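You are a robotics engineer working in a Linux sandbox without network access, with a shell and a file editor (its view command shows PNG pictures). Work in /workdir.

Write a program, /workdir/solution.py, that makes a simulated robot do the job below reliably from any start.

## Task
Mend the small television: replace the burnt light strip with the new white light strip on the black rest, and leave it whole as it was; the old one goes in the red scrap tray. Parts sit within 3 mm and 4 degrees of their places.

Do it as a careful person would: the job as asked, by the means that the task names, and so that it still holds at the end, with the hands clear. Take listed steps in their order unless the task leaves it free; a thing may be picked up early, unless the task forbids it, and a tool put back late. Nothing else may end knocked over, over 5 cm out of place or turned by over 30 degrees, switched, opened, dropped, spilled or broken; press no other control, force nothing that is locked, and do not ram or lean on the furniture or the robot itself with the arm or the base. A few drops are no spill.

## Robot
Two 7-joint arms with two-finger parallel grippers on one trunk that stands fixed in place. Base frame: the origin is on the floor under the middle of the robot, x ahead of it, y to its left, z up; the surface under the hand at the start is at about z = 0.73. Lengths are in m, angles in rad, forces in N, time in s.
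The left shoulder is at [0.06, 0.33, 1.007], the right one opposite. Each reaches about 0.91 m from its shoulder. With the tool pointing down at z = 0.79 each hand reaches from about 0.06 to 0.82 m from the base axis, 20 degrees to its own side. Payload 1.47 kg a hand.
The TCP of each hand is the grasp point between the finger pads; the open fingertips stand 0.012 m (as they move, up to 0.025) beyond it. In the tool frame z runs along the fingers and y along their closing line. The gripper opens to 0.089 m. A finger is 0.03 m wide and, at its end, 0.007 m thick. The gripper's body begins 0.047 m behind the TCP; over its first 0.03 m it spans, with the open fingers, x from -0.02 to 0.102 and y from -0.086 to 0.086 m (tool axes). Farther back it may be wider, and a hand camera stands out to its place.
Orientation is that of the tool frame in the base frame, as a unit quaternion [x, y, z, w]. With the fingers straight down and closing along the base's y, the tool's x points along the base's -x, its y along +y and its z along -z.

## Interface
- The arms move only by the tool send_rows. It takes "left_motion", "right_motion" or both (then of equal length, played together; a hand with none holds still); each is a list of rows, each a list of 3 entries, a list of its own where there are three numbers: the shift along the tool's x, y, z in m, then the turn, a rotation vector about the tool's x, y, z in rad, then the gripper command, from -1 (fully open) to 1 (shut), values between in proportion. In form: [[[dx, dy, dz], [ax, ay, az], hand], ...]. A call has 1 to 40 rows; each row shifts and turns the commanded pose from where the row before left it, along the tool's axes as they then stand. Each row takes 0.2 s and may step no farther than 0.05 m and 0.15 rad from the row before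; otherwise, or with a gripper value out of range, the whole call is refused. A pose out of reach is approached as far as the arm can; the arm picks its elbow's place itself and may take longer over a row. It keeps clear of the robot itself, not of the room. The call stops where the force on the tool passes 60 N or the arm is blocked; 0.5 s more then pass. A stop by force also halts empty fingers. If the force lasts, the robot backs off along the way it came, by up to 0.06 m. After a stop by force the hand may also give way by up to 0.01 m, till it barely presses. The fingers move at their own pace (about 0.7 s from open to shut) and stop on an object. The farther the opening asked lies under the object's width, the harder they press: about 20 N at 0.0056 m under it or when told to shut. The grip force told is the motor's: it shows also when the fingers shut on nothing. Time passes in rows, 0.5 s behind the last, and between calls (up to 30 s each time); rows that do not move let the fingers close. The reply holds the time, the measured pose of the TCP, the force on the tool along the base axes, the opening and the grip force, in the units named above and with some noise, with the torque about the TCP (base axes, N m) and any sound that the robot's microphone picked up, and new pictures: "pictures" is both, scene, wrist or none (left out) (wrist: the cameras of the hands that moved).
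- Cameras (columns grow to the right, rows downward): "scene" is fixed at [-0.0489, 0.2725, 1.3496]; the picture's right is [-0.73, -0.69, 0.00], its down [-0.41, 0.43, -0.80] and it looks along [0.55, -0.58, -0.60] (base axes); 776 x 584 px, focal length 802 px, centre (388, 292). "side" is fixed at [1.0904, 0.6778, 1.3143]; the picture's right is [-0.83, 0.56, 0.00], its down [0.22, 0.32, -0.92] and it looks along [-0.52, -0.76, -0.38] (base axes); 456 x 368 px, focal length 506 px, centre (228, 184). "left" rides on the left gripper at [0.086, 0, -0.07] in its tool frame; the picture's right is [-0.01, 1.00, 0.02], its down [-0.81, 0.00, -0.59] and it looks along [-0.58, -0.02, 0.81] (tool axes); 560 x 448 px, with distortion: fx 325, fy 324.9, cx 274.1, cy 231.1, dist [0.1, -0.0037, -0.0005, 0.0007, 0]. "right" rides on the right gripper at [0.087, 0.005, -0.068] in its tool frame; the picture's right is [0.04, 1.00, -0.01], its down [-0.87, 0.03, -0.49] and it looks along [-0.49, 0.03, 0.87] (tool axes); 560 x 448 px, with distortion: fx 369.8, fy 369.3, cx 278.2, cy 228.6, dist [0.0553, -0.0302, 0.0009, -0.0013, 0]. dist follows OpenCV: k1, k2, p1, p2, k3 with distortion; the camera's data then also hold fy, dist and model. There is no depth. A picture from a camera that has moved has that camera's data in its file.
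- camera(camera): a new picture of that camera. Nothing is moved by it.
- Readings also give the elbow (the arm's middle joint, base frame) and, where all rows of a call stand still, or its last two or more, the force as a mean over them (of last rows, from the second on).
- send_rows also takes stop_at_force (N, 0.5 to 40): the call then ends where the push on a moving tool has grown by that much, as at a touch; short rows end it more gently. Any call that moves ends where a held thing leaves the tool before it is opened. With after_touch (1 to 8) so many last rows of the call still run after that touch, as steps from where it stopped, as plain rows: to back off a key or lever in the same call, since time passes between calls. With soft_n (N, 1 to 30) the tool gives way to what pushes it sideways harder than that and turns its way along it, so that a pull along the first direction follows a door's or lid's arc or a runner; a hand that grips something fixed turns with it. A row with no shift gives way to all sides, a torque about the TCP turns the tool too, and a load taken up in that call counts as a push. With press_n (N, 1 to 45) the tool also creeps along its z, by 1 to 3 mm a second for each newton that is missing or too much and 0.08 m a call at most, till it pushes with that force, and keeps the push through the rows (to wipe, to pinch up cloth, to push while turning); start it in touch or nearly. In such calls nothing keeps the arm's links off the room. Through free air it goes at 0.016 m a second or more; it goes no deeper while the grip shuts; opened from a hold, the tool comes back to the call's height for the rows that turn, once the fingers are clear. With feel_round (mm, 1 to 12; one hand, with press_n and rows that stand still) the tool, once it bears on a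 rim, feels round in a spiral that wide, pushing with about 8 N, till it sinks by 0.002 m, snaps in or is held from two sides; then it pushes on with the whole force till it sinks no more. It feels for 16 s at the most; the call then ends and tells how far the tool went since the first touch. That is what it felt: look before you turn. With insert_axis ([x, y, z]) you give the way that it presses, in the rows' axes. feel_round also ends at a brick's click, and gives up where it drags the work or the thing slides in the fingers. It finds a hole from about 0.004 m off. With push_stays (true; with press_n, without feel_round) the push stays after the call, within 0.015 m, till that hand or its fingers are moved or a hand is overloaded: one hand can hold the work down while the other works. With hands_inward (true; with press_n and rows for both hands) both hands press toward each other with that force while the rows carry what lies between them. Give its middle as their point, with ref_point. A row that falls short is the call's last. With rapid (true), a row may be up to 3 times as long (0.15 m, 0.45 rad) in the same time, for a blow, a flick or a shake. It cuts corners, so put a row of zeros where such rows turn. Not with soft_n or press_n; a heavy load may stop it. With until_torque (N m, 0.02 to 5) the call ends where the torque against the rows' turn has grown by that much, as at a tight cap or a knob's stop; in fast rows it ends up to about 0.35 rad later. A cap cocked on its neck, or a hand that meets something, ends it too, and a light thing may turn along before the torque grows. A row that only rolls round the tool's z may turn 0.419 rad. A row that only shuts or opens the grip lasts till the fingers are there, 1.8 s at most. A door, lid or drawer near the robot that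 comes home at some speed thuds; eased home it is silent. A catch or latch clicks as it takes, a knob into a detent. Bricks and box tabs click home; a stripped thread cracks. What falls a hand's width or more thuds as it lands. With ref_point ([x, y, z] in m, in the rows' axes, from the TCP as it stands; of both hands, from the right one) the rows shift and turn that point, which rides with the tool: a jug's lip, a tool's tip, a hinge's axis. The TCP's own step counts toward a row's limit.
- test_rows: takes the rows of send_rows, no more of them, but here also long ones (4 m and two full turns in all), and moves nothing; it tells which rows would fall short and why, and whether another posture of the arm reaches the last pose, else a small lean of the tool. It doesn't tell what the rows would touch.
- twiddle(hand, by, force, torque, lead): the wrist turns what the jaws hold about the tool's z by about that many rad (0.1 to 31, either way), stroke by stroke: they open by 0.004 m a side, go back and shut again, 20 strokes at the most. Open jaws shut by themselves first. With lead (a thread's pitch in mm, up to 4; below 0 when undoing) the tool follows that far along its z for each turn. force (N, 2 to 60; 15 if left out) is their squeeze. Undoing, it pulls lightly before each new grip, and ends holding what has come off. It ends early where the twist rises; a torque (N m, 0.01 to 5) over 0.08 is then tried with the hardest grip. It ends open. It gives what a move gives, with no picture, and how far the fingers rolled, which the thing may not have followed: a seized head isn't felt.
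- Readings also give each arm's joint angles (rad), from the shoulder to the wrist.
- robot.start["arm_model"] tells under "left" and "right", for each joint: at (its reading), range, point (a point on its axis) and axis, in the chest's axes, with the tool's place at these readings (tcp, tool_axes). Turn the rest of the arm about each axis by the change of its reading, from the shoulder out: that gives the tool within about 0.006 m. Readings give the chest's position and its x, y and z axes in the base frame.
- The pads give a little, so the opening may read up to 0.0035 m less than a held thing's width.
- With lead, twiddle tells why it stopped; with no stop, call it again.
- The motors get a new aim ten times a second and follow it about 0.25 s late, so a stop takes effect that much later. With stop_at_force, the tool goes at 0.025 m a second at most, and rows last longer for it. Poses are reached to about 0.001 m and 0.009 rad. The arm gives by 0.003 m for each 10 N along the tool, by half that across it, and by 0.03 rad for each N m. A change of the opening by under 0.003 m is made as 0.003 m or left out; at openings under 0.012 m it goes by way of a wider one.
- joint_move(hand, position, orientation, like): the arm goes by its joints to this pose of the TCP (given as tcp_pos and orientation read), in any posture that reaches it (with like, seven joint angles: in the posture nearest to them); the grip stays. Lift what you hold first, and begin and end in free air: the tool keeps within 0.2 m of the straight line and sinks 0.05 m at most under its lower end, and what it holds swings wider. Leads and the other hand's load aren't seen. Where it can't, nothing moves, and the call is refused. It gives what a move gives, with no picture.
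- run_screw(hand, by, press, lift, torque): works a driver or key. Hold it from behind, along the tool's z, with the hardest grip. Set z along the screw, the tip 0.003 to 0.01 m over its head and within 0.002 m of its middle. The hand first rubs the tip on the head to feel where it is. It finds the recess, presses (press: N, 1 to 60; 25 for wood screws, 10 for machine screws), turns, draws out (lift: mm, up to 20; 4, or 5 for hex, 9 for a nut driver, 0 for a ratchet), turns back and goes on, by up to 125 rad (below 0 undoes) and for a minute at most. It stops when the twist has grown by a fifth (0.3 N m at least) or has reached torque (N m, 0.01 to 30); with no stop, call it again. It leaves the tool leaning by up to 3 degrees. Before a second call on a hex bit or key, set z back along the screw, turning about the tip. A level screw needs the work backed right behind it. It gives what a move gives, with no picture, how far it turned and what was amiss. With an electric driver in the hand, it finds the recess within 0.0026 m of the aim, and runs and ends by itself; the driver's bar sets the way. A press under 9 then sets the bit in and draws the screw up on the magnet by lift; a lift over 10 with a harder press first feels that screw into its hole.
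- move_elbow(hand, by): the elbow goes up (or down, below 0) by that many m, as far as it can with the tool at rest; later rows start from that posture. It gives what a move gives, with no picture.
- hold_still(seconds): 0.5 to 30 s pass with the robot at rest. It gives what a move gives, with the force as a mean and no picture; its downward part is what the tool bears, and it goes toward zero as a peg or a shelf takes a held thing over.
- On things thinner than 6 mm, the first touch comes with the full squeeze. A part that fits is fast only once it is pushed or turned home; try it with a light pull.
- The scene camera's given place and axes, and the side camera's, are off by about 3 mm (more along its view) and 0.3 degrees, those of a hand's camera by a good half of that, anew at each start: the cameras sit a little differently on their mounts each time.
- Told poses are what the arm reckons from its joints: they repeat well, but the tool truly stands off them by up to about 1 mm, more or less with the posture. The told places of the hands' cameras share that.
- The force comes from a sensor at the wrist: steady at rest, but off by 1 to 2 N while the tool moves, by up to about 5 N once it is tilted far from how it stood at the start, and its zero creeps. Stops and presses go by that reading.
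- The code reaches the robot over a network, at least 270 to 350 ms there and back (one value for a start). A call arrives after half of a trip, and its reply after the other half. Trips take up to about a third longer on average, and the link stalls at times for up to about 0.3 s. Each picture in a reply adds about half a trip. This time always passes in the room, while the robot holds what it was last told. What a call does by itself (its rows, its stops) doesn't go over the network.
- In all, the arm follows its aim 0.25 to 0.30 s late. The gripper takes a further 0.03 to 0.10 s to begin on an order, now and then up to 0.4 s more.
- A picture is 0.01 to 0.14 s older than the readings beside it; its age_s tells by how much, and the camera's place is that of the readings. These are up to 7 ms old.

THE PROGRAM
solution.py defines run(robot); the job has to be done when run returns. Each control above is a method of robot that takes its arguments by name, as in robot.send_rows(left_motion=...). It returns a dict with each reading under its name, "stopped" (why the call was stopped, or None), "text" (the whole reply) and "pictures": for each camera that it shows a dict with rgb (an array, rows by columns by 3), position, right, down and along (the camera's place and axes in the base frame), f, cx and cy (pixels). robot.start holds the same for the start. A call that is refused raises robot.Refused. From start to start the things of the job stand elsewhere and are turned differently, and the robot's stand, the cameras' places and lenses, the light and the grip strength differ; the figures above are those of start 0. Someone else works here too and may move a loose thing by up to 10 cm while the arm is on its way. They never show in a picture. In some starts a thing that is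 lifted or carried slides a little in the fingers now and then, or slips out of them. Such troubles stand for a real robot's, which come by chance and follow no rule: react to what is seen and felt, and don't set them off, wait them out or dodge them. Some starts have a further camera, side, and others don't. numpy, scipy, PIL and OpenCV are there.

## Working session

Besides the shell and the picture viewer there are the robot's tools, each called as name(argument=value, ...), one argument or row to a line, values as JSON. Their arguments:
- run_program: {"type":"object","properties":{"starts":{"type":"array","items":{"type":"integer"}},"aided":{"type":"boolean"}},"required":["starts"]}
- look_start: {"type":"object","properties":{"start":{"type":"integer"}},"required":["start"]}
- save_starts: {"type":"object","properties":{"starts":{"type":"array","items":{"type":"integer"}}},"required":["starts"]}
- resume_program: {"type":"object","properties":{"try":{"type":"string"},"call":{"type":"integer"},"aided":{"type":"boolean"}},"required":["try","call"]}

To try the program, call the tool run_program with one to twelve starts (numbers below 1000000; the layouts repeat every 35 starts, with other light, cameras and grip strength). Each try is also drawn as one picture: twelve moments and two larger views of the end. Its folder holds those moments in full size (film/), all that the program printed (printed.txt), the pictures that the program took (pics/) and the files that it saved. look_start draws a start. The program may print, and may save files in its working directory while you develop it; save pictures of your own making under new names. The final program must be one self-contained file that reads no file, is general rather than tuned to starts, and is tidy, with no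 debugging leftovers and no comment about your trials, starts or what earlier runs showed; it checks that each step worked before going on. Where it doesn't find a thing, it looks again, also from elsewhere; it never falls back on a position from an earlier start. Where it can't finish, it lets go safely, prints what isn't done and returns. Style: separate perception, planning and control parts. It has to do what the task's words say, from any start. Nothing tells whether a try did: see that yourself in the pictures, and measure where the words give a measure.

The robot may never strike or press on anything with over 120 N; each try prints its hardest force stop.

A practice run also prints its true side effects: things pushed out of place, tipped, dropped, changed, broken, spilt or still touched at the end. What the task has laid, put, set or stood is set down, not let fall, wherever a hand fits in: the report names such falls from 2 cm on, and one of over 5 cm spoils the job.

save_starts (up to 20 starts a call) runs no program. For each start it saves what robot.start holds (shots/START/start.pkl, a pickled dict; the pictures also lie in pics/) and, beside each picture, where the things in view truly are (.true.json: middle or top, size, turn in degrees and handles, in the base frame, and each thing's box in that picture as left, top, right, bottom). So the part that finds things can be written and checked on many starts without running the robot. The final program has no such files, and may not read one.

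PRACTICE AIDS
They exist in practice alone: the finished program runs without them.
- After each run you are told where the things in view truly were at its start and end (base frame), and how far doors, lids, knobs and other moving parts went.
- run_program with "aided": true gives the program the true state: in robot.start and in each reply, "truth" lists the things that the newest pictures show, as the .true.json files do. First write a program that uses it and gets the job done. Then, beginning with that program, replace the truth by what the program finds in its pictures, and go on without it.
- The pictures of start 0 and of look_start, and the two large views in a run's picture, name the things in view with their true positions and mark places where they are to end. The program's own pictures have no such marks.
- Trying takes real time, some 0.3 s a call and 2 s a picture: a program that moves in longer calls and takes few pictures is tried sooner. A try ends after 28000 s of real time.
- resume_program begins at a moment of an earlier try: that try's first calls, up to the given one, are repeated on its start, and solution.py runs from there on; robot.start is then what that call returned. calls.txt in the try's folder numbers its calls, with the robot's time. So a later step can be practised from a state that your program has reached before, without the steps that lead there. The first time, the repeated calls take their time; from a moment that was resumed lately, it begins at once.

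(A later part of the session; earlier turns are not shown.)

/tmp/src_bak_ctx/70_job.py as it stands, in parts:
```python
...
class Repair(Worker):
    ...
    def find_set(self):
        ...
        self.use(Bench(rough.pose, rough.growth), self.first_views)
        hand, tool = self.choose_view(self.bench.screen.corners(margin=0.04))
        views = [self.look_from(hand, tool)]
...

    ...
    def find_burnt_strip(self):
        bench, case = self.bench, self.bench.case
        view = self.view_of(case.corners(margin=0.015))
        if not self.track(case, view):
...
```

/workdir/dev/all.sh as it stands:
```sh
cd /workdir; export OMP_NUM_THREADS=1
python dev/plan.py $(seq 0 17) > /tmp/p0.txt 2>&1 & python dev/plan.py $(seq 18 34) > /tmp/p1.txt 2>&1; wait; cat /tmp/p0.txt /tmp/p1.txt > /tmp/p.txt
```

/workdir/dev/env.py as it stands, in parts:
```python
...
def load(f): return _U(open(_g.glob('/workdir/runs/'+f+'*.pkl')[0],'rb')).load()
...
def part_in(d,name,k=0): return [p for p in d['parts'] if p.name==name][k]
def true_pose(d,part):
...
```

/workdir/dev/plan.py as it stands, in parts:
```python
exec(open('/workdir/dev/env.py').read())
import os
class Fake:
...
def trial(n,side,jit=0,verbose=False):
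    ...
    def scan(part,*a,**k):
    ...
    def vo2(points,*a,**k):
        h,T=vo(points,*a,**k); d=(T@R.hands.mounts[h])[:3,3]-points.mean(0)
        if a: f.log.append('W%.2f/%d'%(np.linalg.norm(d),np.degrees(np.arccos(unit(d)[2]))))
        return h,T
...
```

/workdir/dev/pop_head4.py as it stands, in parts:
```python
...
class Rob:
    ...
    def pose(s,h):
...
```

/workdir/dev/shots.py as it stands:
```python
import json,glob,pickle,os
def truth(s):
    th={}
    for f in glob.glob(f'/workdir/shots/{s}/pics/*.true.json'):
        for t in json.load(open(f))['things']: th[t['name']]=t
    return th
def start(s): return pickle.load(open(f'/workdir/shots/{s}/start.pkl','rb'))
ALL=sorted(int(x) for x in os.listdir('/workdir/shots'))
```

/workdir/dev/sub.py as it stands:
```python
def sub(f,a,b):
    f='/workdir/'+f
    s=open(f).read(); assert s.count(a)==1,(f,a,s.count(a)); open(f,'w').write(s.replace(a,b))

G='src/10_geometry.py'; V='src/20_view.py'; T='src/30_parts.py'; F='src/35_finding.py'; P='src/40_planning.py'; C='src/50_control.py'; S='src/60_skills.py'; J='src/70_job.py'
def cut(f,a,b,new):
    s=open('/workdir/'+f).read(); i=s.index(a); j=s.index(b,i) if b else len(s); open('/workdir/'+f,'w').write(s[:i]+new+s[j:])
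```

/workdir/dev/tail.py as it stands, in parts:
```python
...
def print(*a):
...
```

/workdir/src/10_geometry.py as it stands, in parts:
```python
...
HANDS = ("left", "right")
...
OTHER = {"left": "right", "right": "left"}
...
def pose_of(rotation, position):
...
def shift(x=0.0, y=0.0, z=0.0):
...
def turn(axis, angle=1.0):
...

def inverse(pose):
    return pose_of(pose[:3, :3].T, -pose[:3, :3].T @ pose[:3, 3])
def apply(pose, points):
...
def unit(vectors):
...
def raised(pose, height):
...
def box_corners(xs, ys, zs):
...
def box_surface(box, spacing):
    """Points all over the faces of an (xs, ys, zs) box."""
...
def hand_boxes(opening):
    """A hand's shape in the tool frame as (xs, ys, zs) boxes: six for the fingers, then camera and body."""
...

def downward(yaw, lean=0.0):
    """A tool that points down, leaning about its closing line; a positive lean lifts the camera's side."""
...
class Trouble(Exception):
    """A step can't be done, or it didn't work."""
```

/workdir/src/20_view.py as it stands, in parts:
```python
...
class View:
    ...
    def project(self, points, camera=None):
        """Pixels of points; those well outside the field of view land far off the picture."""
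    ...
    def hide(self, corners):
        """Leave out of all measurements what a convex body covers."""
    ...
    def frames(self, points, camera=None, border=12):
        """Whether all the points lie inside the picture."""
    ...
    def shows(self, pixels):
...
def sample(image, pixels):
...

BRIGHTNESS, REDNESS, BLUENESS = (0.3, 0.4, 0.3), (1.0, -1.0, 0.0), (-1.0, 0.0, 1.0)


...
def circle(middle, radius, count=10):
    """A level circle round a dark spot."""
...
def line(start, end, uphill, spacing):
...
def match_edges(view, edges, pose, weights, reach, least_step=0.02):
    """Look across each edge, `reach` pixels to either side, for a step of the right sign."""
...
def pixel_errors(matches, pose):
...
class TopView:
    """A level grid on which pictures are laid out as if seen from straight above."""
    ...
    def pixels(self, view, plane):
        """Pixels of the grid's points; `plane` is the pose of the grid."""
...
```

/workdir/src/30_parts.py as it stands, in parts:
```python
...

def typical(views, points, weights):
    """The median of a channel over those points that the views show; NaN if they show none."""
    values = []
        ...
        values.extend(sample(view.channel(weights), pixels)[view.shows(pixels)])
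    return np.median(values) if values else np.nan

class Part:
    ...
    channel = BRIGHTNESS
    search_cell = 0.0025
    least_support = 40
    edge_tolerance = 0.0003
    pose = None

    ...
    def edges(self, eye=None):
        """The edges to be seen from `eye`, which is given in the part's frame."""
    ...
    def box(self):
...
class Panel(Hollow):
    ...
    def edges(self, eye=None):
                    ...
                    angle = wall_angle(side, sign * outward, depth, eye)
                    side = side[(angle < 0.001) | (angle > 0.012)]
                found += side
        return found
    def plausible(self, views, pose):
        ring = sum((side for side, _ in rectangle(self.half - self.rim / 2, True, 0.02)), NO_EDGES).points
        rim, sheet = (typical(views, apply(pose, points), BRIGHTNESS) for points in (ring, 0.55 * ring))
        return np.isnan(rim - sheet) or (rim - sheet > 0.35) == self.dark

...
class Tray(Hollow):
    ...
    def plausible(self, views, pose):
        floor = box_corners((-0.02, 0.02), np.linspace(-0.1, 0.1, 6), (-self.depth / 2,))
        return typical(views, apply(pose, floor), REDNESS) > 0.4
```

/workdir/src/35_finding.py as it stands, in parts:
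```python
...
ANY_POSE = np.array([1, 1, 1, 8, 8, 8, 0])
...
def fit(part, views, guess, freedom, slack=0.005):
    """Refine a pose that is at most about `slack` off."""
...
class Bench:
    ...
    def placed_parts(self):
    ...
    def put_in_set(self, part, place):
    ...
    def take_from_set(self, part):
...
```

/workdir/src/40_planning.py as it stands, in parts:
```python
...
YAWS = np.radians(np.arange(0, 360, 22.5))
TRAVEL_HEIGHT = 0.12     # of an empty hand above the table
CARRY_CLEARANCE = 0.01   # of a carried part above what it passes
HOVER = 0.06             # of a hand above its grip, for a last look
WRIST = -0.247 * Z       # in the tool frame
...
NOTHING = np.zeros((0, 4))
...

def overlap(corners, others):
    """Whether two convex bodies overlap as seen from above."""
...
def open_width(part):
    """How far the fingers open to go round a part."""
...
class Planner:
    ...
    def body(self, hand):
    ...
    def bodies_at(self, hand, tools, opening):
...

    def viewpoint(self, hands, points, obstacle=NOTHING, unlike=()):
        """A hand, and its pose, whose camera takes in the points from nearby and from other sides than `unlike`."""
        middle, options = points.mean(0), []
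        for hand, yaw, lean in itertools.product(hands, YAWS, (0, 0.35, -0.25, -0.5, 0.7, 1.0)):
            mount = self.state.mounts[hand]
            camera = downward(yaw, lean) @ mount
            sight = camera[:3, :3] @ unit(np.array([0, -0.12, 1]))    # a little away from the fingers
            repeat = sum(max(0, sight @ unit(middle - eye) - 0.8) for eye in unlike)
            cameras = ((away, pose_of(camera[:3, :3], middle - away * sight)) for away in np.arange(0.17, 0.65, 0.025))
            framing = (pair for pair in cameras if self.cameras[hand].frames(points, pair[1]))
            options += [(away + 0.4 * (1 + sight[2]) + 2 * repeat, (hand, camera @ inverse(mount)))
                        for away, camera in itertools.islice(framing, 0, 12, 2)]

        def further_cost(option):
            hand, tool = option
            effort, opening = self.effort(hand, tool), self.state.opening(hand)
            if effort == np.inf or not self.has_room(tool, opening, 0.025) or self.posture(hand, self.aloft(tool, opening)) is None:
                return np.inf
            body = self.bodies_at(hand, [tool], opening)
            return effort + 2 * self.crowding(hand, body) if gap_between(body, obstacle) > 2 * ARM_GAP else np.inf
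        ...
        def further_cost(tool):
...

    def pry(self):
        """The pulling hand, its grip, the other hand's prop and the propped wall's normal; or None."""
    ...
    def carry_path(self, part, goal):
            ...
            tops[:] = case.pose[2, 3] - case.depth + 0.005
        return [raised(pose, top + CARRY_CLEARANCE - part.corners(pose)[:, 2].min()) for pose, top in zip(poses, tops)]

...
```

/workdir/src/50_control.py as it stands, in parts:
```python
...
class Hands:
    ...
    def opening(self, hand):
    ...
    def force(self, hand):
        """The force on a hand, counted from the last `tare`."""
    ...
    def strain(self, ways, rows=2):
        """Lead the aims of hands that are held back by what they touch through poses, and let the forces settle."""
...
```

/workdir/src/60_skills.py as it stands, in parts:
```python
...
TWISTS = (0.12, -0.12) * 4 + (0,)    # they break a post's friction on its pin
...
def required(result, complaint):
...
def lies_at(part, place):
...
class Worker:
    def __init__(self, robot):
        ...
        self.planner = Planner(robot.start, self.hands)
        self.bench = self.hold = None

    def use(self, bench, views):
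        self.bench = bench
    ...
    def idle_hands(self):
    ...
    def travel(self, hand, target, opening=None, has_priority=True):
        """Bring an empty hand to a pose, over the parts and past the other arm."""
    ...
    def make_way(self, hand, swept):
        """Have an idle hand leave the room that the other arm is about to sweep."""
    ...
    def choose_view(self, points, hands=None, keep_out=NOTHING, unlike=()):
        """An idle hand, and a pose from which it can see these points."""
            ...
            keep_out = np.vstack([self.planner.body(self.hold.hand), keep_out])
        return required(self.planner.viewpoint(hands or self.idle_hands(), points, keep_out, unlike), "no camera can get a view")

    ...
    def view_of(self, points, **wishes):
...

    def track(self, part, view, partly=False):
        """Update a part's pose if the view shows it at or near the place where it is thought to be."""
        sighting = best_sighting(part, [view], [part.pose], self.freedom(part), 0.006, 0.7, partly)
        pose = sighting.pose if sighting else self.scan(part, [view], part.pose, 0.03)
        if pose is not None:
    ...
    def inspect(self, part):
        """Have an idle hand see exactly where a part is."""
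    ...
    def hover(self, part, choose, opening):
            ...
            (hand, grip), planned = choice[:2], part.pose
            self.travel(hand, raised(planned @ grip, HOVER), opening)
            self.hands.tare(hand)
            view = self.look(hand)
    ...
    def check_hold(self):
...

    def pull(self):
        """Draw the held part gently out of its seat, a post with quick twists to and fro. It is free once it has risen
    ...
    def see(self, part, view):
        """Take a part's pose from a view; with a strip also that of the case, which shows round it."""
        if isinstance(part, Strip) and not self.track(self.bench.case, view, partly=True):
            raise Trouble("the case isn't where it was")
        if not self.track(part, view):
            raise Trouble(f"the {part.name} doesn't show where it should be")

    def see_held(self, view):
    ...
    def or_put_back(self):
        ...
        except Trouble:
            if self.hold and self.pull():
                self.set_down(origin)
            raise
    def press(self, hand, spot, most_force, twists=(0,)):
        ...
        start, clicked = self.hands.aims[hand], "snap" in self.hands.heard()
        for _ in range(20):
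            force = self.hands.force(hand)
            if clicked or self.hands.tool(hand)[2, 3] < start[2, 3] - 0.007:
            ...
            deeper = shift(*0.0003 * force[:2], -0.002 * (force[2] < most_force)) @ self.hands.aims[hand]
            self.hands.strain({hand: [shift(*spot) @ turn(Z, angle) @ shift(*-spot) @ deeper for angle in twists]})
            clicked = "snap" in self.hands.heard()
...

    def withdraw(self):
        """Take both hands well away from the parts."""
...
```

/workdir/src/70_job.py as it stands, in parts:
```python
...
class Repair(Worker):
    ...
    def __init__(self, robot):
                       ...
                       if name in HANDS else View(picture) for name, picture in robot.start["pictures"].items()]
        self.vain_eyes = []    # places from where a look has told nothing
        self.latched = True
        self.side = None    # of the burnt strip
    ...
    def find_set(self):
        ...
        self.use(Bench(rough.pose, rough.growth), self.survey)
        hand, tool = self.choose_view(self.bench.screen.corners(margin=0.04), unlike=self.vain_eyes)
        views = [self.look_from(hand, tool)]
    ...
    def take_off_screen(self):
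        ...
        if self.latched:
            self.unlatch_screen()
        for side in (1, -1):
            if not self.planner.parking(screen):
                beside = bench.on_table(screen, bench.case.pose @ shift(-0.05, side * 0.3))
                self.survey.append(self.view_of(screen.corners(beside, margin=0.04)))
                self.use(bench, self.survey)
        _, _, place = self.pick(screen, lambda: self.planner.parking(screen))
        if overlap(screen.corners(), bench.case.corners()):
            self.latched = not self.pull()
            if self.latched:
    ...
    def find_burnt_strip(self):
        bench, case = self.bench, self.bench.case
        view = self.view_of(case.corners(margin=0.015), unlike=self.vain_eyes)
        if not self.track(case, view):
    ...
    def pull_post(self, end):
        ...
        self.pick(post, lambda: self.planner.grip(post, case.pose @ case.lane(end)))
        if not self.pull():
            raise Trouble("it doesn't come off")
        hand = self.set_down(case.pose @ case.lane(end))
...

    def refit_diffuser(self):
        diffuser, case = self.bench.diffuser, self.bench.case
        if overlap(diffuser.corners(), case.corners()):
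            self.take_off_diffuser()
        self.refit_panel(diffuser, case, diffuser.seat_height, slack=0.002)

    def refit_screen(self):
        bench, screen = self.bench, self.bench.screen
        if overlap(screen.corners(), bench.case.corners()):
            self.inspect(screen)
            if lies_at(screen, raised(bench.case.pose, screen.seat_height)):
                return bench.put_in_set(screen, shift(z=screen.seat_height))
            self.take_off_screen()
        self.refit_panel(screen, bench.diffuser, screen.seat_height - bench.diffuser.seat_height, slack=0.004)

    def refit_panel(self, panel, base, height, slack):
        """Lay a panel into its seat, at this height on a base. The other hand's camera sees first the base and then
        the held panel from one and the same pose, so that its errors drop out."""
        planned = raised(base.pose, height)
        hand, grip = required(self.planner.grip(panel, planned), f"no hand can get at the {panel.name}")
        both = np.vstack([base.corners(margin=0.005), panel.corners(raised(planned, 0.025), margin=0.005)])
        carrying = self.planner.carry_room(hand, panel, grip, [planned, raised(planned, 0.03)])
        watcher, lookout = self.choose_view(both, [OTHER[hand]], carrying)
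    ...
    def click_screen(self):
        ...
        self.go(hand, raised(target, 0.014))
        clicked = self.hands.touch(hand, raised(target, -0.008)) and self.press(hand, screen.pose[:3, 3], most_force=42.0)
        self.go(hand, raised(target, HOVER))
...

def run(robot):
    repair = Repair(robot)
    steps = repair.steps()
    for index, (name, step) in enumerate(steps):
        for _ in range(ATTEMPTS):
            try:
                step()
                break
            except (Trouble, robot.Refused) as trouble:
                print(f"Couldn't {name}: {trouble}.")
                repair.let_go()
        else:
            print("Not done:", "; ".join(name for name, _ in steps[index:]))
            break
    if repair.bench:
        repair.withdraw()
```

View /tmp/m.png

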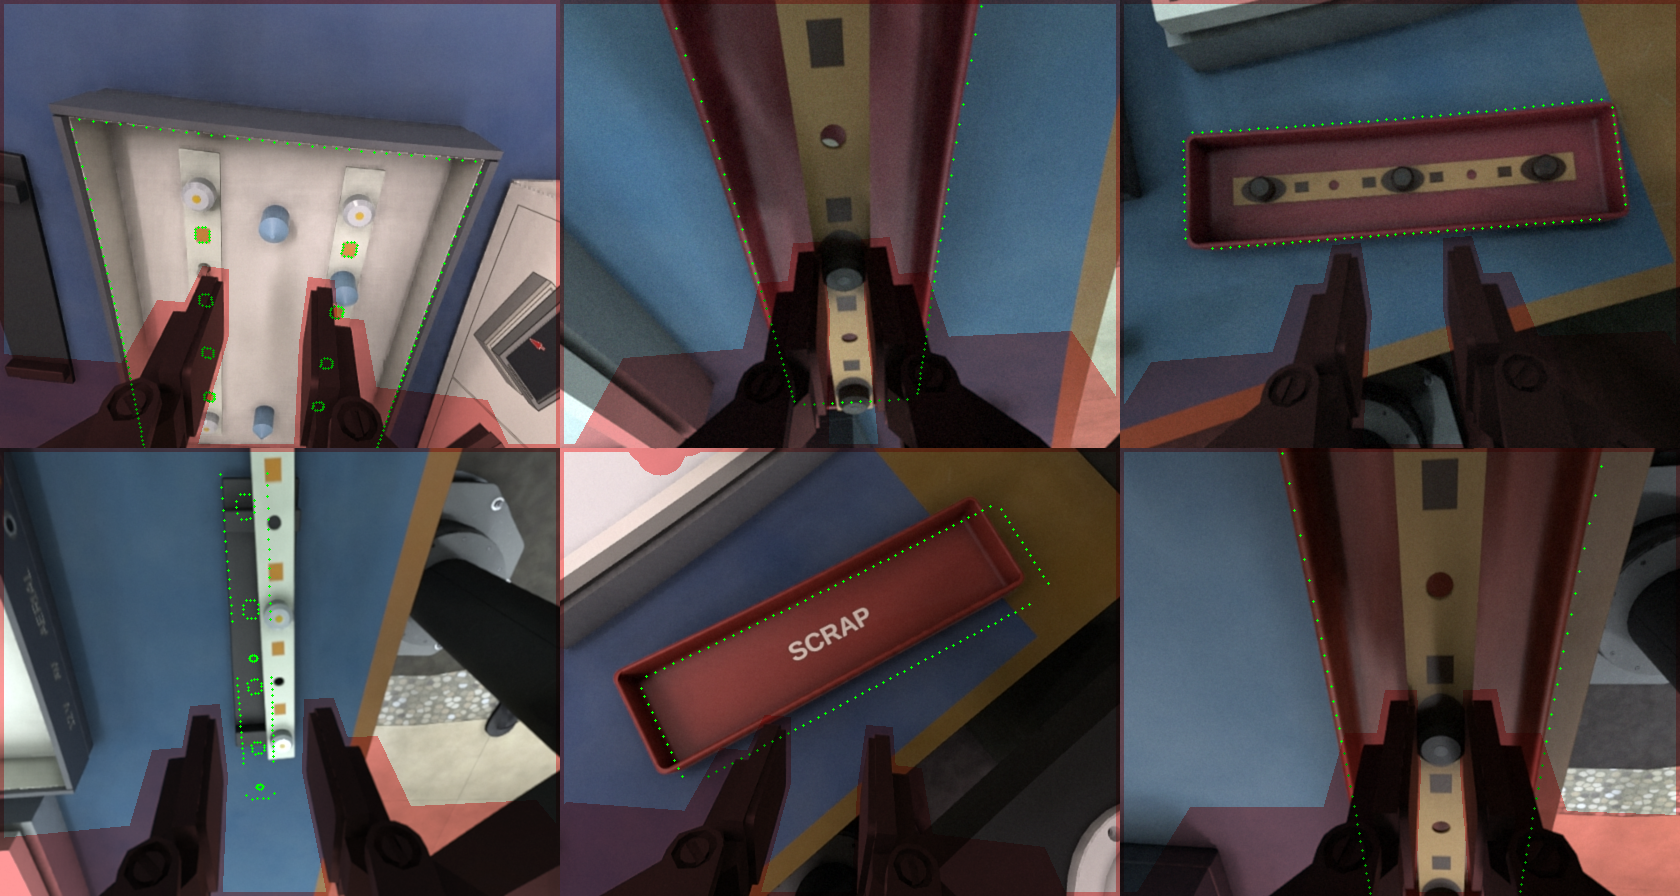

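```bash
cd /workdir && python - <<'E'
exec(open('/workdir/dev/env.py').read())
d=load('037_start6/v145'); p=part_in(d,'case'); v=d['view']
s=fit(p,[v],p.pose,LEVEL,0.004)
k=3
im=cv2.resize(v.rgb.astype(np.uint8)[:,:,::-1],None,fx=k,fy=k,interpolation=cv2.INTER_CUBIC)
m=match_edges(v,p.edges(apply(inverse(s.pose),v.eye)),s.pose,BRIGHTNESS,3)
e=pixel_errors([m],s.pose)
for q in v.project(apply(s.pose,m.expected.points)): cv2.circle(im,tuple(np.rint((q+0.5)*k-0.5).astype(int).tolist()),1,(255,0,0),-1)
for q,x in zip(m.pixels,e): cv2.circle(im,tuple(np.rint((q+0.5)*k-0.5).astype(int).tolist()),2,(0,255,0) if abs(x)<1.2 else (0,0,255),-1)
cv2.imwrite('/tmp/m.png',im[230:1000,100:1550])
E
grep -h "saw case\|MISSED case" runs/03[4-7]*/log.txt | awk '{for(i=1;i<=NF;i++) if($i=="size") s=$(i+3); print s, $0}' | sort -n | sed 's/saw case.*size//; s/MISSED case.*size/MISS/' | head -40 | cut -c1-110
```

```text
0.09      MISS 1.0380 n20 0.09 moved [ 0.5  0.3 -1.3] ERR [ 30.  -15.2  -1.8] -4.1
0.20      MISS 0.9347 n27 0.20 moved [-2.9 -0.2  2.2] ERR [17.7 -5.3  2.1] 6.9
0.21      MISS 1.0407 n19 0.21 moved [ 18.1   6.5 -11.5] ERR [ -5.1  12.7 -12.2] -84.1
0.22      MISS 1.0370 n40 0.22 moved [ 0.1 -4.4  1.3] ERR [ 11.1 -10.3   1.3] -12.0
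0.25      MISS 1.0407 n24 0.25 moved [ 8.5  1.7 -2.6] ERR [-13.8  11.8  -3.3] -84.7
0.28      MISS 1.0516 n58 0.28 moved [ 0.4 -9.4 -9.2] ERR [ 20.3 -11.2  -9.5] -0.1
0.29      MISS 1.0407 n20 0.29 moved [ 9.9  0.8 -3.6] ERR [-14.5   9.2  -4. ] -83.6
0.29      MISS 1.0380 n90 0.29 moved [ 0.9 -0.7  0.4] ERR [  2.1 -21.1  -0.2] 0.1
0.33      MISS 1.0525 n62 0.33 moved [ 2.9 -1.3  2.1] ERR [24.3  1.3  0.8] 0.0
0.34      MISS 1.0407 n27 0.34 moved [ 8.6  1.8 -2.3] ERR [-14.7   8.   -2.8] -84.9
0.63      MISS 1.0380 n95 0.63 moved [-2.9  1.6 -0.2] ERR [ 0.2  0.8 -0. ] -0.2
0.63       1.0380 n95 0.63 moved [-4.9 26.1 -0.2] ERR [ 0.2  0.8 -0. ] -0.2
0.65      MISS 0.9673 n89 0.65 moved [ 0.5 -0.2  0. ] ERR [ 0.3 -0.6 -0.5] 0.2
0.65       0.9673 n89 0.65 moved [-1.2 -1.6  0. ] ERR [ 0.3 -0.6 -0.5] 0.2
0.66      MISS 1.0380 n129 0.66 moved [-0.  -0.2  0. ] ERR [-0.8 -1.4 -1.2] -0.0
0.66      MISS 1.0380 n129 0.66 moved [-0.1  0.2 -0. ] ERR [-0.7 -1.2 -1.2] -0.1
0.66      MISS 1.0380 n126 0.66 moved [-0.3 -0.9 -1.1] ERR [-0.6 -1.4 -1.2] -0.1
0.66      MISS 1.0380 n147 0.66 moved [ 1.  -2.3  0.3] ERR [-0.3 -0.5 -0.1] 0.0
0.66       1.0380 n129 0.66 moved [-1.  12.3  0. ] ERR [-0.8 -1.4 -1.2] -0.1
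0.66       1.0380 n129 0.66 moved [ 2.6 -0.9 -0. ] ERR [-0.7 -1.2 -1.2] -0.1
0.66       1.0380 n126 0.66 moved [-1.3 11.7 -1.1] ERR [-0.6 -1.4 -1.2] -0.1
0.66       1.0380 n147 0.66 moved [ 3.7 -3.4  0.3] ERR [-0.3 -0.5 -0.1] 0.0
0.70       1.0363 n103 0.70 moved [0.1 4.4 0.3] ERR [0.2 4.5 0.2] -0.4
0.71       0.9849 n95 0.71 moved [-0.2 -0.8 -0.1] ERR [1.2 0.7 0.9] 0.3
0.71       1.0015 n107 0.71 moved [ 0.7 -0.3 -0.4] ERR [ 0.9 -0.2 -0.8] -0.1
0.71       1.0380 n120 0.71 moved [ 0.8 -0.1 -0. ] ERR [1.1 0.2 0.2] 0.3
0.71       0.9673 n91 0.71 moved [-1.7  3.1  0.1] ERR [-1.3  3.  -0.4] 0.0
0.72       1.0380 n89 0.72 moved [-0.4 -0.1  0.2] ERR [0.6 0.8 0.4] -0.2
0.72       1.0363 n130 0.72 moved [-0.2 -0.2 -0.3] ERR [-0.2  0.4 -0.1] 0.4
0.72       0.9347 n87 0.72 moved [-1.   4.1 -0.2] ERR [-0.7  2.9 -0.4] 0.4
0.73       1.0476 n93 0.73 moved [ 0.2 -0.7 -0.1] ERR [ 0.3  1.  -1.5] -0.4
0.73       1.0363 n103 0.73 moved [-0.3  4.4  0.1] ERR [-0.5  4.5  0.2] 0.5
0.74       1.0119 n91 0.74 moved [-0.8 -4.9  0.1] ERR [-0.7 -3.5  0.1] 0.1
0.75       0.9336 n91 0.75 moved [ 0.1  0.8 -0.1] ERR [ 0.  1. -0.] 0.1
0.75       0.9336 n89 0.75 moved [ 1.2 -3.6 -0.1] ERR [ 1.5 -2.3  0. ] 0.1
0.78       1.0380 n77 0.78 moved [ 1.5 -1.6  0.9] ERR [0.6 0.7 0.3] -0.1
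0.78       0.9347 n144 0.78 moved [ 1.  -3.3  0.3] ERR [ 0.3 -0.3 -0. ] 0.4
0.79       1.0476 n78 0.79 moved [0.3 1.1 1.2] ERR [ 0.   1.3 -0.8] -0.5
0.79       1.0296 n106 0.79 moved [ 0.7 -0.1  0.1] ERR [ 0.7  2.1 -1.8] 0.0
0.80       1.0374 n105 0.80 moved [-1.   0.5  0.4] ERR [-1.9  0.1 -0.4] 0.3
```

View /tmp/m.png

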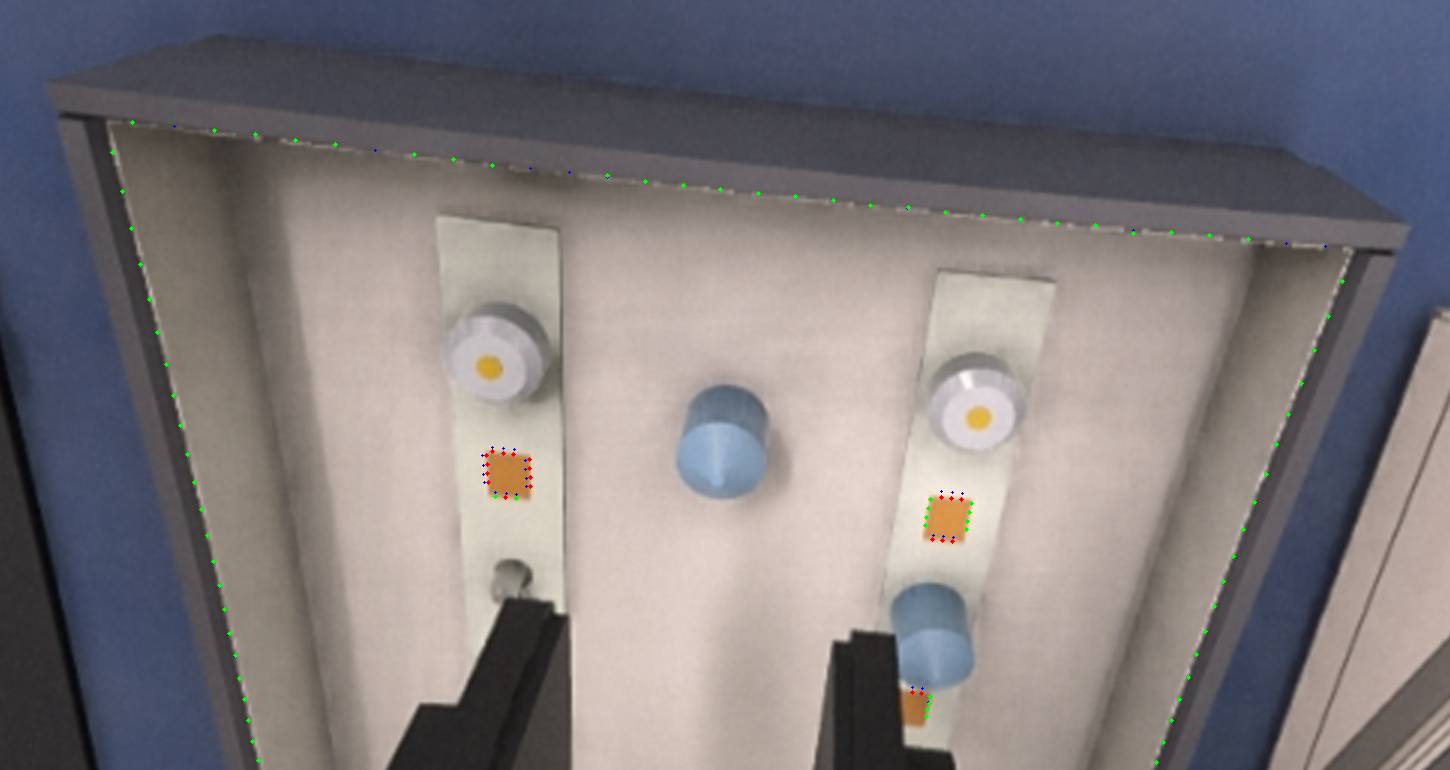

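```bash
cd /workdir
python - <<'E'
exec(open('/workdir/dev/sub.py').read())
sub(V,"BRIGHTNESS, REDNESS, BLUENESS = (0.3, 0.4, 0.3), (1.0, -1.0, 0.0), (-1.0, 0.0, 1.0)",
 "BRIGHTNESS, REDNESS, BLUENESS = (0.3, 0.4, 0.3), (1.0, -1.0, 0.0), (-1.0, 0.0, 1.0)\nCRIMSON = (1.0, -2.0, 1.0)    # tells red from the brown of wood")
sub(T,'''def typical(views, points, weights):
    """The median of a channel over those points that the views show; NaN if they show none."""''','''def typical(views, points, weights, quantile=0.5):
    """A channel's typical value over those points that the views show; NaN if they show none."""''')
sub(T,"return np.median(values) if values else np.nan","return np.quantile(values, quantile) if values else np.nan")
sub(T,'''        rim, sheet = (typical(views, apply(pose, points), BRIGHTNESS) for points in (ring, 0.55 * ring))
''','''        rim = typical(views, apply(pose, ring), BRIGHTNESS)
        sheet = typical(views, apply(pose, np.vstack([0.3 * ring, 0.6 * ring])), BRIGHTNESS, 0.3)    # lamps mirror in glass
''')
sub(T,'''                    side = side[(angle < 0.001) | (angle > 0.012)]
''','''                    vents = self.dark & (np.abs(side.points[:, 0]) < 0.035)
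                    side = side[((angle < 0.001) | (angle > 0.012)) & ~vents]
''')
sub(T,'''    search_cell = 0.002
    least_support = 20
''','''    search_cell = 0.002
    least_support = 20
    edge_tolerance = 0.0011    # the strips have play on their pins
''')
sub(T,"return typical(views, apply(pose, floor), REDNESS) > 0.4","return typical(views, apply(pose, floor), REDNESS) > 0.15 and typical(views, apply(pose, floor), CRIMSON) > 0.25")
E
cat > /tmp/t.py <<'E'
exec(open('/workdir/dev/env.py').read())
for f in sorted(_g.glob('/workdir/runs/037_*/v*.pkl')):
    d=load(f[14:-4]); v=d['view']
    ts=[p for p in d['parts'] if p.name=='scrap tray']
    if not ts: continue
    p=ts[0]; tp=true_pose(d,p)
    if tp is None: continue
    floor = box_corners((-0.02, 0.02), np.linspace(-0.1, 0.1, 6), (-p.depth / 2,))
    if v.shows(v.project(apply(tp,floor))).sum()<6: continue
    print('%.2f %.2f'%(typical([v],apply(tp,floor),CRIMSON),typical([v],apply(tp,floor),REDNESS)),f[14:])
E
python /tmp/t.py | sort -n | awk 'NR<8||NR%20==0'
python - <<'E'
exec(open('/workdir/dev/env.py').read())
d=load('037_start8/v217'); p=part_in(d,'screen'); v=d['view']
s=fit(p,[v],true_pose(d,p),ANY_POSE,0.004)
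g=TopView((0,0),0.15,0.0004)
im=sample(v.rgb,g.pixels(v,s.pose)).astype(np.uint8)[:,:,::-1].copy()
for x in (-0.035,0.035): cv2.line(im,(0,int((x+0.15)/0.0004)),(749,int((x+0.15)/0.0004)),(0,255,0))
cv2.imwrite('/tmp/m.png',im)
E
```

```text
0.30 0.34 037_start16/v117.pkl
0.38 0.64 037_start10/v113.pkl
0.39 0.57 037_start6/v064.pkl
0.39 0.63 037_start10/v111.pkl
0.40 0.35 037_start13/v112.pkl
0.40 0.50 037_start15/v110.pkl
0.40 0.57 037_start6/v213.pkl
0.42 0.72 037_start10/v174.pkl
0.55 0.61 037_start6/v121.pkl
0.64 0.69 037_start5/v102.pkl
0.76 0.72 037_start9/v087.pkl
```

View /tmp/m.png

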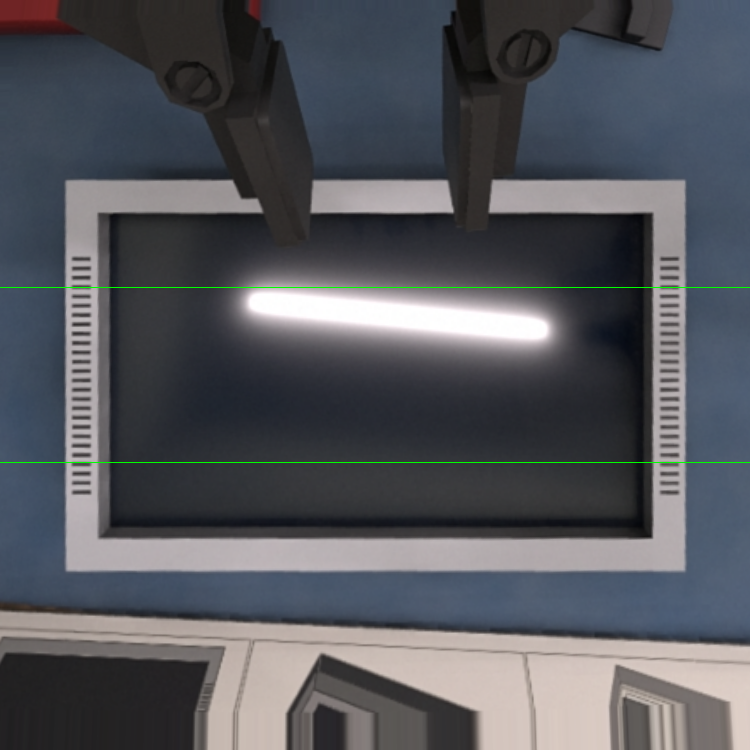

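```bash
cd /workdir && python - <<'E'
exec(open('/workdir/dev/sub.py').read())
sub(T,'''                    vents = self.dark & (np.abs(side.points[:, 0]) < 0.035)
                    side = side[((angle < 0.001) | (angle > 0.012)) & ~vents]
''','''                    side = side[(angle < 0.001) | (angle > 0.012)]
''')
sub(T,"return typical(views, apply(pose, floor), REDNESS) > 0.15 and typical(views, apply(pose, floor), CRIMSON) > 0.25",
 "return all(typical(views, apply(pose, floor), channel) > 0.15 for channel in (REDNESS, CRIMSON))")
sub(P,'''def overlap(corners, others):''','''def rim_of(points):
    """Points along the four sides of the level rectangle that encloses these points at their top."""
    corners = np.insert(cv2.boxPoints(cv2.minAreaRect(np.float32(points[:, :2]))), 2, points[:, 2].max(), axis=1)
    return np.linspace(corners, np.roll(corners, 1, 0), 6, axis=1).reshape(-1, 3)


def hidden_share(eye, rim, balls):
    """How much of a rim the balls hide from an eye: of its long or of its short sides, whichever is more."""
    rays, middles = rim - eye, balls[:, :3] - eye
    along = middles @ unit(rays).T
    hits = (np.sum(middles ** 2, 1)[:, None] - along ** 2 < balls[:, 3:] ** 2) & (along > 0) & (balls[:, 2:3] > rim[0, 2] + 0.01)
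    return hits.any(0).reshape(2, 2, -1).mean((0, 2)).max()


def overlap(corners, others):''')
cut(P,"    def viewpoint(","        def further_cost(option):\n            hand, tool = option\n            effort, opening",'''    def viewpoint(self, hands, points, obstacle=NOTHING, unlike=()):
        """A hand, and its pose, whose camera has a clear view of the points from nearby and from other sides than `unlike`."""
        middle, rim, options = points.mean(0), rim_of(points), []
        for hand in hands:
            mount, fingers = self.state.mounts[hand], finger_balls(self.state.opening(hand))
            in_the_way = np.vstack([obstacle, self.body(OTHER[hand])])
            for yaw, lean, upward in itertools.product(YAWS, (0, 0.35, -0.25, -0.5, 0.7, 1.0), (0.12, 0.3)):
                turned = downward(yaw, lean) @ mount
                sight = turned[:3, :3] @ unit(np.array([0, -upward, 1]))
                repeat = sum(max(0, sight @ unit(middle - eye) - 0.8) for eye in unlike)
                cameras = ((away, pose_of(turned[:3, :3], middle - away * sight)) for away in np.arange(0.17, 0.65, 0.025))
                framing = (pair for pair in cameras if self.cameras[hand].frames(points, pair[1]))
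                for away, camera in itertools.islice(framing, 0, 12, 2):
                    tool = camera @ inverse(mount)
                    balls = np.vstack([in_the_way, np.column_stack([apply(tool, fingers[:, :3]), fingers[:, 3]])])
                    hidden = hidden_share(camera[:3, 3], rim, balls)
                    options.append((away + 0.4 * (1 + sight[2]) + 2 * repeat + 1.5 * hidden ** 2, (hand, tool)))

''')
sub(G,'''def downward(''','''def finger_balls(opening):
    """Rows of x, y, z and radius that cover the fingers, in the tool frame."""
    return np.insert(np.vstack([box_surface(box, 0.015) for box in hand_boxes(opening)[:6]]), 3, 0.007, axis=1)


def downward(''')
sub(P,"CARRY_CLEARANCE = 0.01   # of a carried part above what it passes\n","")
sub(P,'''        return [raised(pose, top + CARRY_CLEARANCE - part''','''        clearance = 0.025 if isinstance(part, Panel) else 0.01    # a panel may sag in the grip
        return [raised(pose, top + clearance - part''')
# skills
sub(S,'''        self.bench = self.hold = None
''','''        self.bench = self.hold = None
        self.vain_eyes = []    # places from where a look has told nothing
''')
sub(S,'''        return required(self.planner.viewpoint(hands or self.idle_hands(), points, keep_out, unlike), "no camera can get a view")''',
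'''        choice = self.planner.viewpoint(hands or self.idle_hands(), points, keep_out, [*unlike, *self.vain_eyes])
        return required(choice, "no camera can get a view")''')
sub(S,'''            self.travel(hand, raised(planned @ grip, HOVER), opening)
''','''            self.make_way(OTHER[hand], self.planner.bodies_at(hand, [planned @ grip, raised(planned @ grip, HOVER)], opening))
            self.travel(hand, raised(planned @ grip, HOVER), opening)
''')
cut(S,"    def pull(self):","    def pry(",'''    def twist_off(self):
        """Draw the held post gently off its pin with quick twists to and fro. It is free once it has risen
        and pulls no more; else it is eased back and False is returned."""
        hand, post, grip = vars(self.hold).values()
        seated, start = post.pose, self.hands.aims[hand]
        for height in np.minimum(np.arange(0.005, 0.02, 0.001), 0.011):
            self.hands.strain({hand: [raised(seated, height) @ turn(Z, angle) @ grip for angle in TWISTS]})
            if self.hands.tool(hand)[2, 3] > start[2, 3] + 0.0045 and self.hands.load(hand) < 1.2:
                self.check_hold()
                self.bench.take_from_set(post)
                return True
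        self.hands.strain({hand: [start]}, rows=6)
        return False

    def lift_off(self):
        """Raise the held screen off the case, its far side a little ahead and giving way sideways, so that it doesn't wedge.
        If it pulls with much more than its weight, it is eased back and False is returned."""
        hand, screen, grip = vars(self.hold).values()
        start = self.hands.aims[hand]
        held_side = np.sign(grip[0, 3]) * screen.pose[:3, 0]
        aim = turn_about(screen.pose[:3, 3] + screen.half[0] * held_side, np.cross(Z, held_side), 0.025) @ start
        for stage in range(8):
            aim = shift(*0.0005 * self.hands.force(hand)[:2], 0.003) @ aim
            self.hands.strain({hand: [aim]})
            if stage >= 3 and self.hands.load(hand) > 5.0:
                self.hands.strain({hand: [start]}, rows=6)
                return False
        self.check_hold()
        return True

''')
sub(G,'''def inverse(pose):''','''def turn_about(point, axis, angle):
    return shift(*point) @ turn(axis, angle) @ shift(*-point)


def inverse(pose):''')
sub(S,"shift(*spot) @ turn(Z, angle) @ shift(*-spot) @ deeper","turn_about(spot, Z, angle) @ deeper")
sub(S,'''        if isinstance(part, Strip) and not self.track(self.bench.case, view, partly=True):
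            raise Trouble("the case isn't where it was")
        if not self.track(part, view):
''','''        if isinstance(part, Strip) and not self.track(self.bench.case, view, partly=True):
            raise Trouble("the case isn't where it was")
        if not self.track(part, view):
            self.vain_eyes.append(view.eye)
''')
sub(S,"            if self.hold and self.pull():\n","            if self.hold and (not isinstance(self.hold.part, Post) or self.twist_off()):\n")
sub(S,"        for _ in range(20):\n            force = self.hands.force(hand)","        for _ in range(round(14 + most_force / 3)):\n            force = self.hands.force(hand)")
cut(S,"    def withdraw(self):",None,'''    def stand_back(self):
        """Let go, and take both hands well away from the parts."""
        self.let_go()
        if self.bench:
            surfaces = [apply(part.pose, box_surface(part.box(), 0.05)) for part in self.bench.placed_parts()]
            for hand in HANDS + HANDS[:1]:    # the second hand may first have to clear the way
                with contextlib.suppress(Trouble):
                    self.make_way(hand, np.insert(np.vstack(surfaces), 3, 0.1, axis=1))
''')
sub(J,"        self.vain_eyes = []    # places from where a look has told nothing\n","")
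sub(J,"self.choose_view(self.bench.screen.corners(margin=0.04), unlike=self.vain_eyes)","self.choose_view(self.bench.screen.corners(margin=0.04))")
sub(J,"self.view_of(case.corners(margin=0.015), unlike=self.vain_eyes)","self.view_of(case.corners(margin=0.015))")
sub(J,"self.latched = not self.pull()","self.latched = not self.lift_off()")
sub(J,"        if not self.pull():\n","        if not self.twist_off():\n")
sub(J,'''            self.unlatch_screen()
''','''            self.unlatch_screen()
        elif bench.diffuser.pose is not None:    # the screen may have dragged it along
            view = self.view_of(bench.diffuser.corners(margin=0.05))
            view.hide(screen.corners(margin=0.01))
            self.track(bench.diffuser, view, radius=0.08)
''')
sub(S,"def track(self, part, view, partly=False):","def track(self, part, view, partly=False, radius=0.03):")
sub(S,"self.scan(part, [view], part.pose, 0.03)","self.scan(part, [view], part.pose, radius)")
cut(J,"    def refit_diffuser(self):","    def refit_panel(",'''    def refit_diffuser(self):
        diffuser = self.bench.diffuser
        if not self.is_seated(diffuser, or_else=self.take_off_diffuser):
            self.refit_panel(diffuser, self.bench.case, diffuser.seat_height, slack=0.002)

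    def refit_screen(self):
        screen, diffuser = self.bench.screen, self.bench.diffuser
        if not self.is_seated(screen, or_else=self.take_off_screen):
            self.refit_panel(screen, diffuser, screen.seat_height - diffuser.seat_height, slack=0.004)

    def is_seated(self, panel, or_else):
        """Whether a panel lies in its seat. If it lies amiss on the case, `or_else` is done."""
        case, seat = self.bench.case, shift(z=panel.seat_height)
        if overlap(panel.corners(), case.corners()):
            self.inspect(panel)
            if lies_at(panel, case.pose @ seat):
                self.bench.put_in_set(panel, seat)
                return True
            or_else()
        return False

''')
sub(J,'''        both = np.vstack([base.corners''','''        self.travel(hand, raised(panel.pose @ grip, HOVER), open_width(panel))
        both = np.vstack([base.corners''')
sub(J,"most_force=42.0","most_force=50.0")
cut(J,"def run(robot):",None,'''def run(robot):
    repair = Repair(robot)
    steps = repair.steps()
    for index, (name, step) in enumerate(steps):
        repair.vain_eyes.clear()
        for _ in range(ATTEMPTS):
            try:
                step()
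                break
            except (Trouble, robot.Refused) as trouble:
                print(f"Couldn't {name}: {trouble}.")
                repair.stand_back()
        else:
            print("Not done:", "; ".join(name for name, _ in steps[index:]))
            return
    repair.stand_back()
''')
sub('dev/plan.py',"if a: f.log.append('W%.2f/%d'%(np.linalg.norm(d),np.degrees(np.arccos(unit(d)[2]))))",
"""fb=finger_balls(R.hands.opening(h)); fb[:,:3]=apply(T,fb[:,:3])
        if a: f.log.append('W%.2f/%d/%.2f'%(np.linalg.norm(d),np.degrees(np.arccos(unit(d)[2])),hidden_share(d+points.mean(0),rim_of(points),np.vstack([a[1],fb]))))""")
E
nproc; time sh dev/all.sh; sed 's/\[\([LR]\)[^]]*\] */\1/g' /tmp/p.txt | cut -c1-170
```

```text
2
0 1 n197 t325 cpu13 unreach2 RRpark(0.06 -0.30 0) RRRRRRRW0.44/38/0.42 RW0.47/38/0.33 RR
1 1 n203 t353 cpu16 unreach2 RRpark(-0.00 0.34 0) RRRRRRRW0.47/41/0.42 RW0.47/41/0.42 RR
2 1 n207 t349 cpu20 unreach2 RLpark(-0.02 0.30 0) LLLRLLLW0.39/50/0.25 LW0.40/50/0.25 LL
3 1 n200 t334 cpu16 unreach2 RLpark(-0.00 0.32 0) LRRRRRRW0.50/29/0.50 LW0.52/29/0.42 LL
4 1 n205 t335 cpu16 LLpark(0.02 0.30 0) LLLRLLLW0.47/43/0.42 LW0.45/43/0.42 LL
5 1 n203 t341 cpu16 unreach2 LLpark(-0.04 0.30 0) LLLLLLLW0.39/29/0.33 LW0.40/29/0.33 LL
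6 1 n196 t333 cpu23 unreach2 RRpark(0.02 -0.30 0) RLLLLLLW0.44/24/0.42 RW0.44/24/0.33 RR
7 1 n204 t340 cpu30 unreach2 LLpark(-0.08 0.30 0) LLRRRRRW0.47/24/0.33 LW0.37/52/0.25 LL
8 1 n204 t332 cpu15 unreach2 RRpark(-0.00 -0.30 0) RLLLLLLW0.47/25/0.33 RW0.40/53/0.25 RR
9 1 n195 t328 cpu16 WALL LLpark(0.06 0.32 0) LLLLLLLW0.50/19/0.67 LW0.50/19/0.67 LL
10 1 n202 t338 cpu18 LLpark(-0.04 0.34 0) LLRRRRRW0.42/34/0.42 LW0.40/48/0.25 LL
11 1 n202 t340 cpu29 LRpark(0.04 -0.30 0) RLLRLLLW0.39/48/0.42 RW0.42/48/0.42 RL
12 1 n198 t329 cpu14 LLpark(-0.00 0.32 0) LLLLLLLW0.37/53/0.42 LW0.34/53/0.42 LL
13 1 n210 t355 cpu27 RRpark(0.08 -0.32 0) RLLRLLLW0.44/25/0.33 RW0.44/25/0.33 RR
14 1 n198 t326 cpu13 RRpark(-0.00 -0.30 0) RRRRRRRW0.45/35/0.42 RW0.40/35/0.50 RR
15 1 n206 t340 cpu17 unreach2 LLpark(0.04 0.30 0) LLLLLLLW0.54/30/0.58 LW0.52/30/0.58 LL
16 1 n200 t340 cpu23 RLpark(-0.08 0.32 0) LRRRRRRW0.44/27/0.33 LW0.45/27/0.33 LR
17 1 n199 t326 cpu15 RRpark(0.00 -0.30 0) RRRRRRRW0.57/39/0.33 RW0.57/39/0.33 RR
18 1 n203 t333 cpu17 unreach2 LLpark(-0.02 0.32 14) LLLRLLLW0.40/38/0.33 LW0.40/38/0.33 LL
19 1 n204 t342 cpu23 LLpark(-0.02 0.30 0) LLLLLLLW0.39/52/0.50 LW0.37/52/0.50 LL
20 1 n201 t333 cpu19 RRpark(-0.00 0.30 0) RRRRRRRW0.47/40/0.42 RW0.44/40/0.42 RR
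21 1 n212 t355 cpu21 unreach2 LLpark(-0.04 0.30 0) LLRRRLRW0.59/22/0.33 LW0.59/22/0.33 LL
22 1 n199 t332 cpu16 unreach2 RLpark(0.04 0.30 0) LLLLLLLW0.34/49/0.25 LW0.34/49/0.25 LL
23 1 n212 t372 cpu15 RRpark(-0.10 0.28 85) RRRRRRRW0.47/56/0.50 RW0.47/56/0.50 RR
24 1 n206 t342 cpu18 unreach2 unreach2 LLpark(-0.00 0.32 0) LLLLLLLW0.44/44/0.58 LW0.50/44/0.58 LL
25 1 n199 t343 cpu18 unreach2 RLpark(0.02 0.30 0) LLLLLLLW0.39/42/0.42 LW0.34/56/0.33 LL
26 1 n207 t347 cpu17 unreach2 LRpark(0.06 -0.30 0) RLLLLLLW0.34/50/0.25 RW0.34/50/0.25 RL
27 1 n200 t329 cpu15 unreach2 LLpark(-0.00 0.32 0) LLLLLLLW0.42/41/0.42 LW0.42/41/0.42 LL
28 1 n205 t338 cpu22 unreach2 RLpark(0.04 0.30 0) LLLLLLLW0.39/38/0.33 LW0.42/38/0.33 LL
29 1 n208 t343 cpu15 unreach2 RLpark(-0.04 0.30 0) LLLRLLLW0.40/51/0.25 LW0.37/51/0.25 LL
30 1 n201 t334 cpu21 RRpark(0.08 -0.24 -71) RRRRRRRW0.42/57/0.50 RW0.40/57/0.50 RR
31 1 n198 t327 cpu19 LRpark(0.02 -0.30 0) RRRRRRRW0.39/42/0.33 RW0.42/42/0.33 RR
32 1 n214 t369 cpu20 RRpark(-0.06 0.32 0) RRRRRRRW0.59/53/0.58 RW0.57/53/0.58 RR
33 1 n200 t336 cpu23 WALL LLpark(-0.04 0.30 0) LLLLLLLW0.39/31/0.50 LW0.39/31/0.50 LL
34 1 n200 t342 cpu15 unreach2 LLpark(0.04 0.28 -85) LLLRLLLW0.39/53/0.42 LW0.42/53/0.33 LL
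real	5m51.068s
user	11m9.182s
sys	0m0.991s
```

```bash
cd /workdir && python build.py
```

```text
(no output)
```

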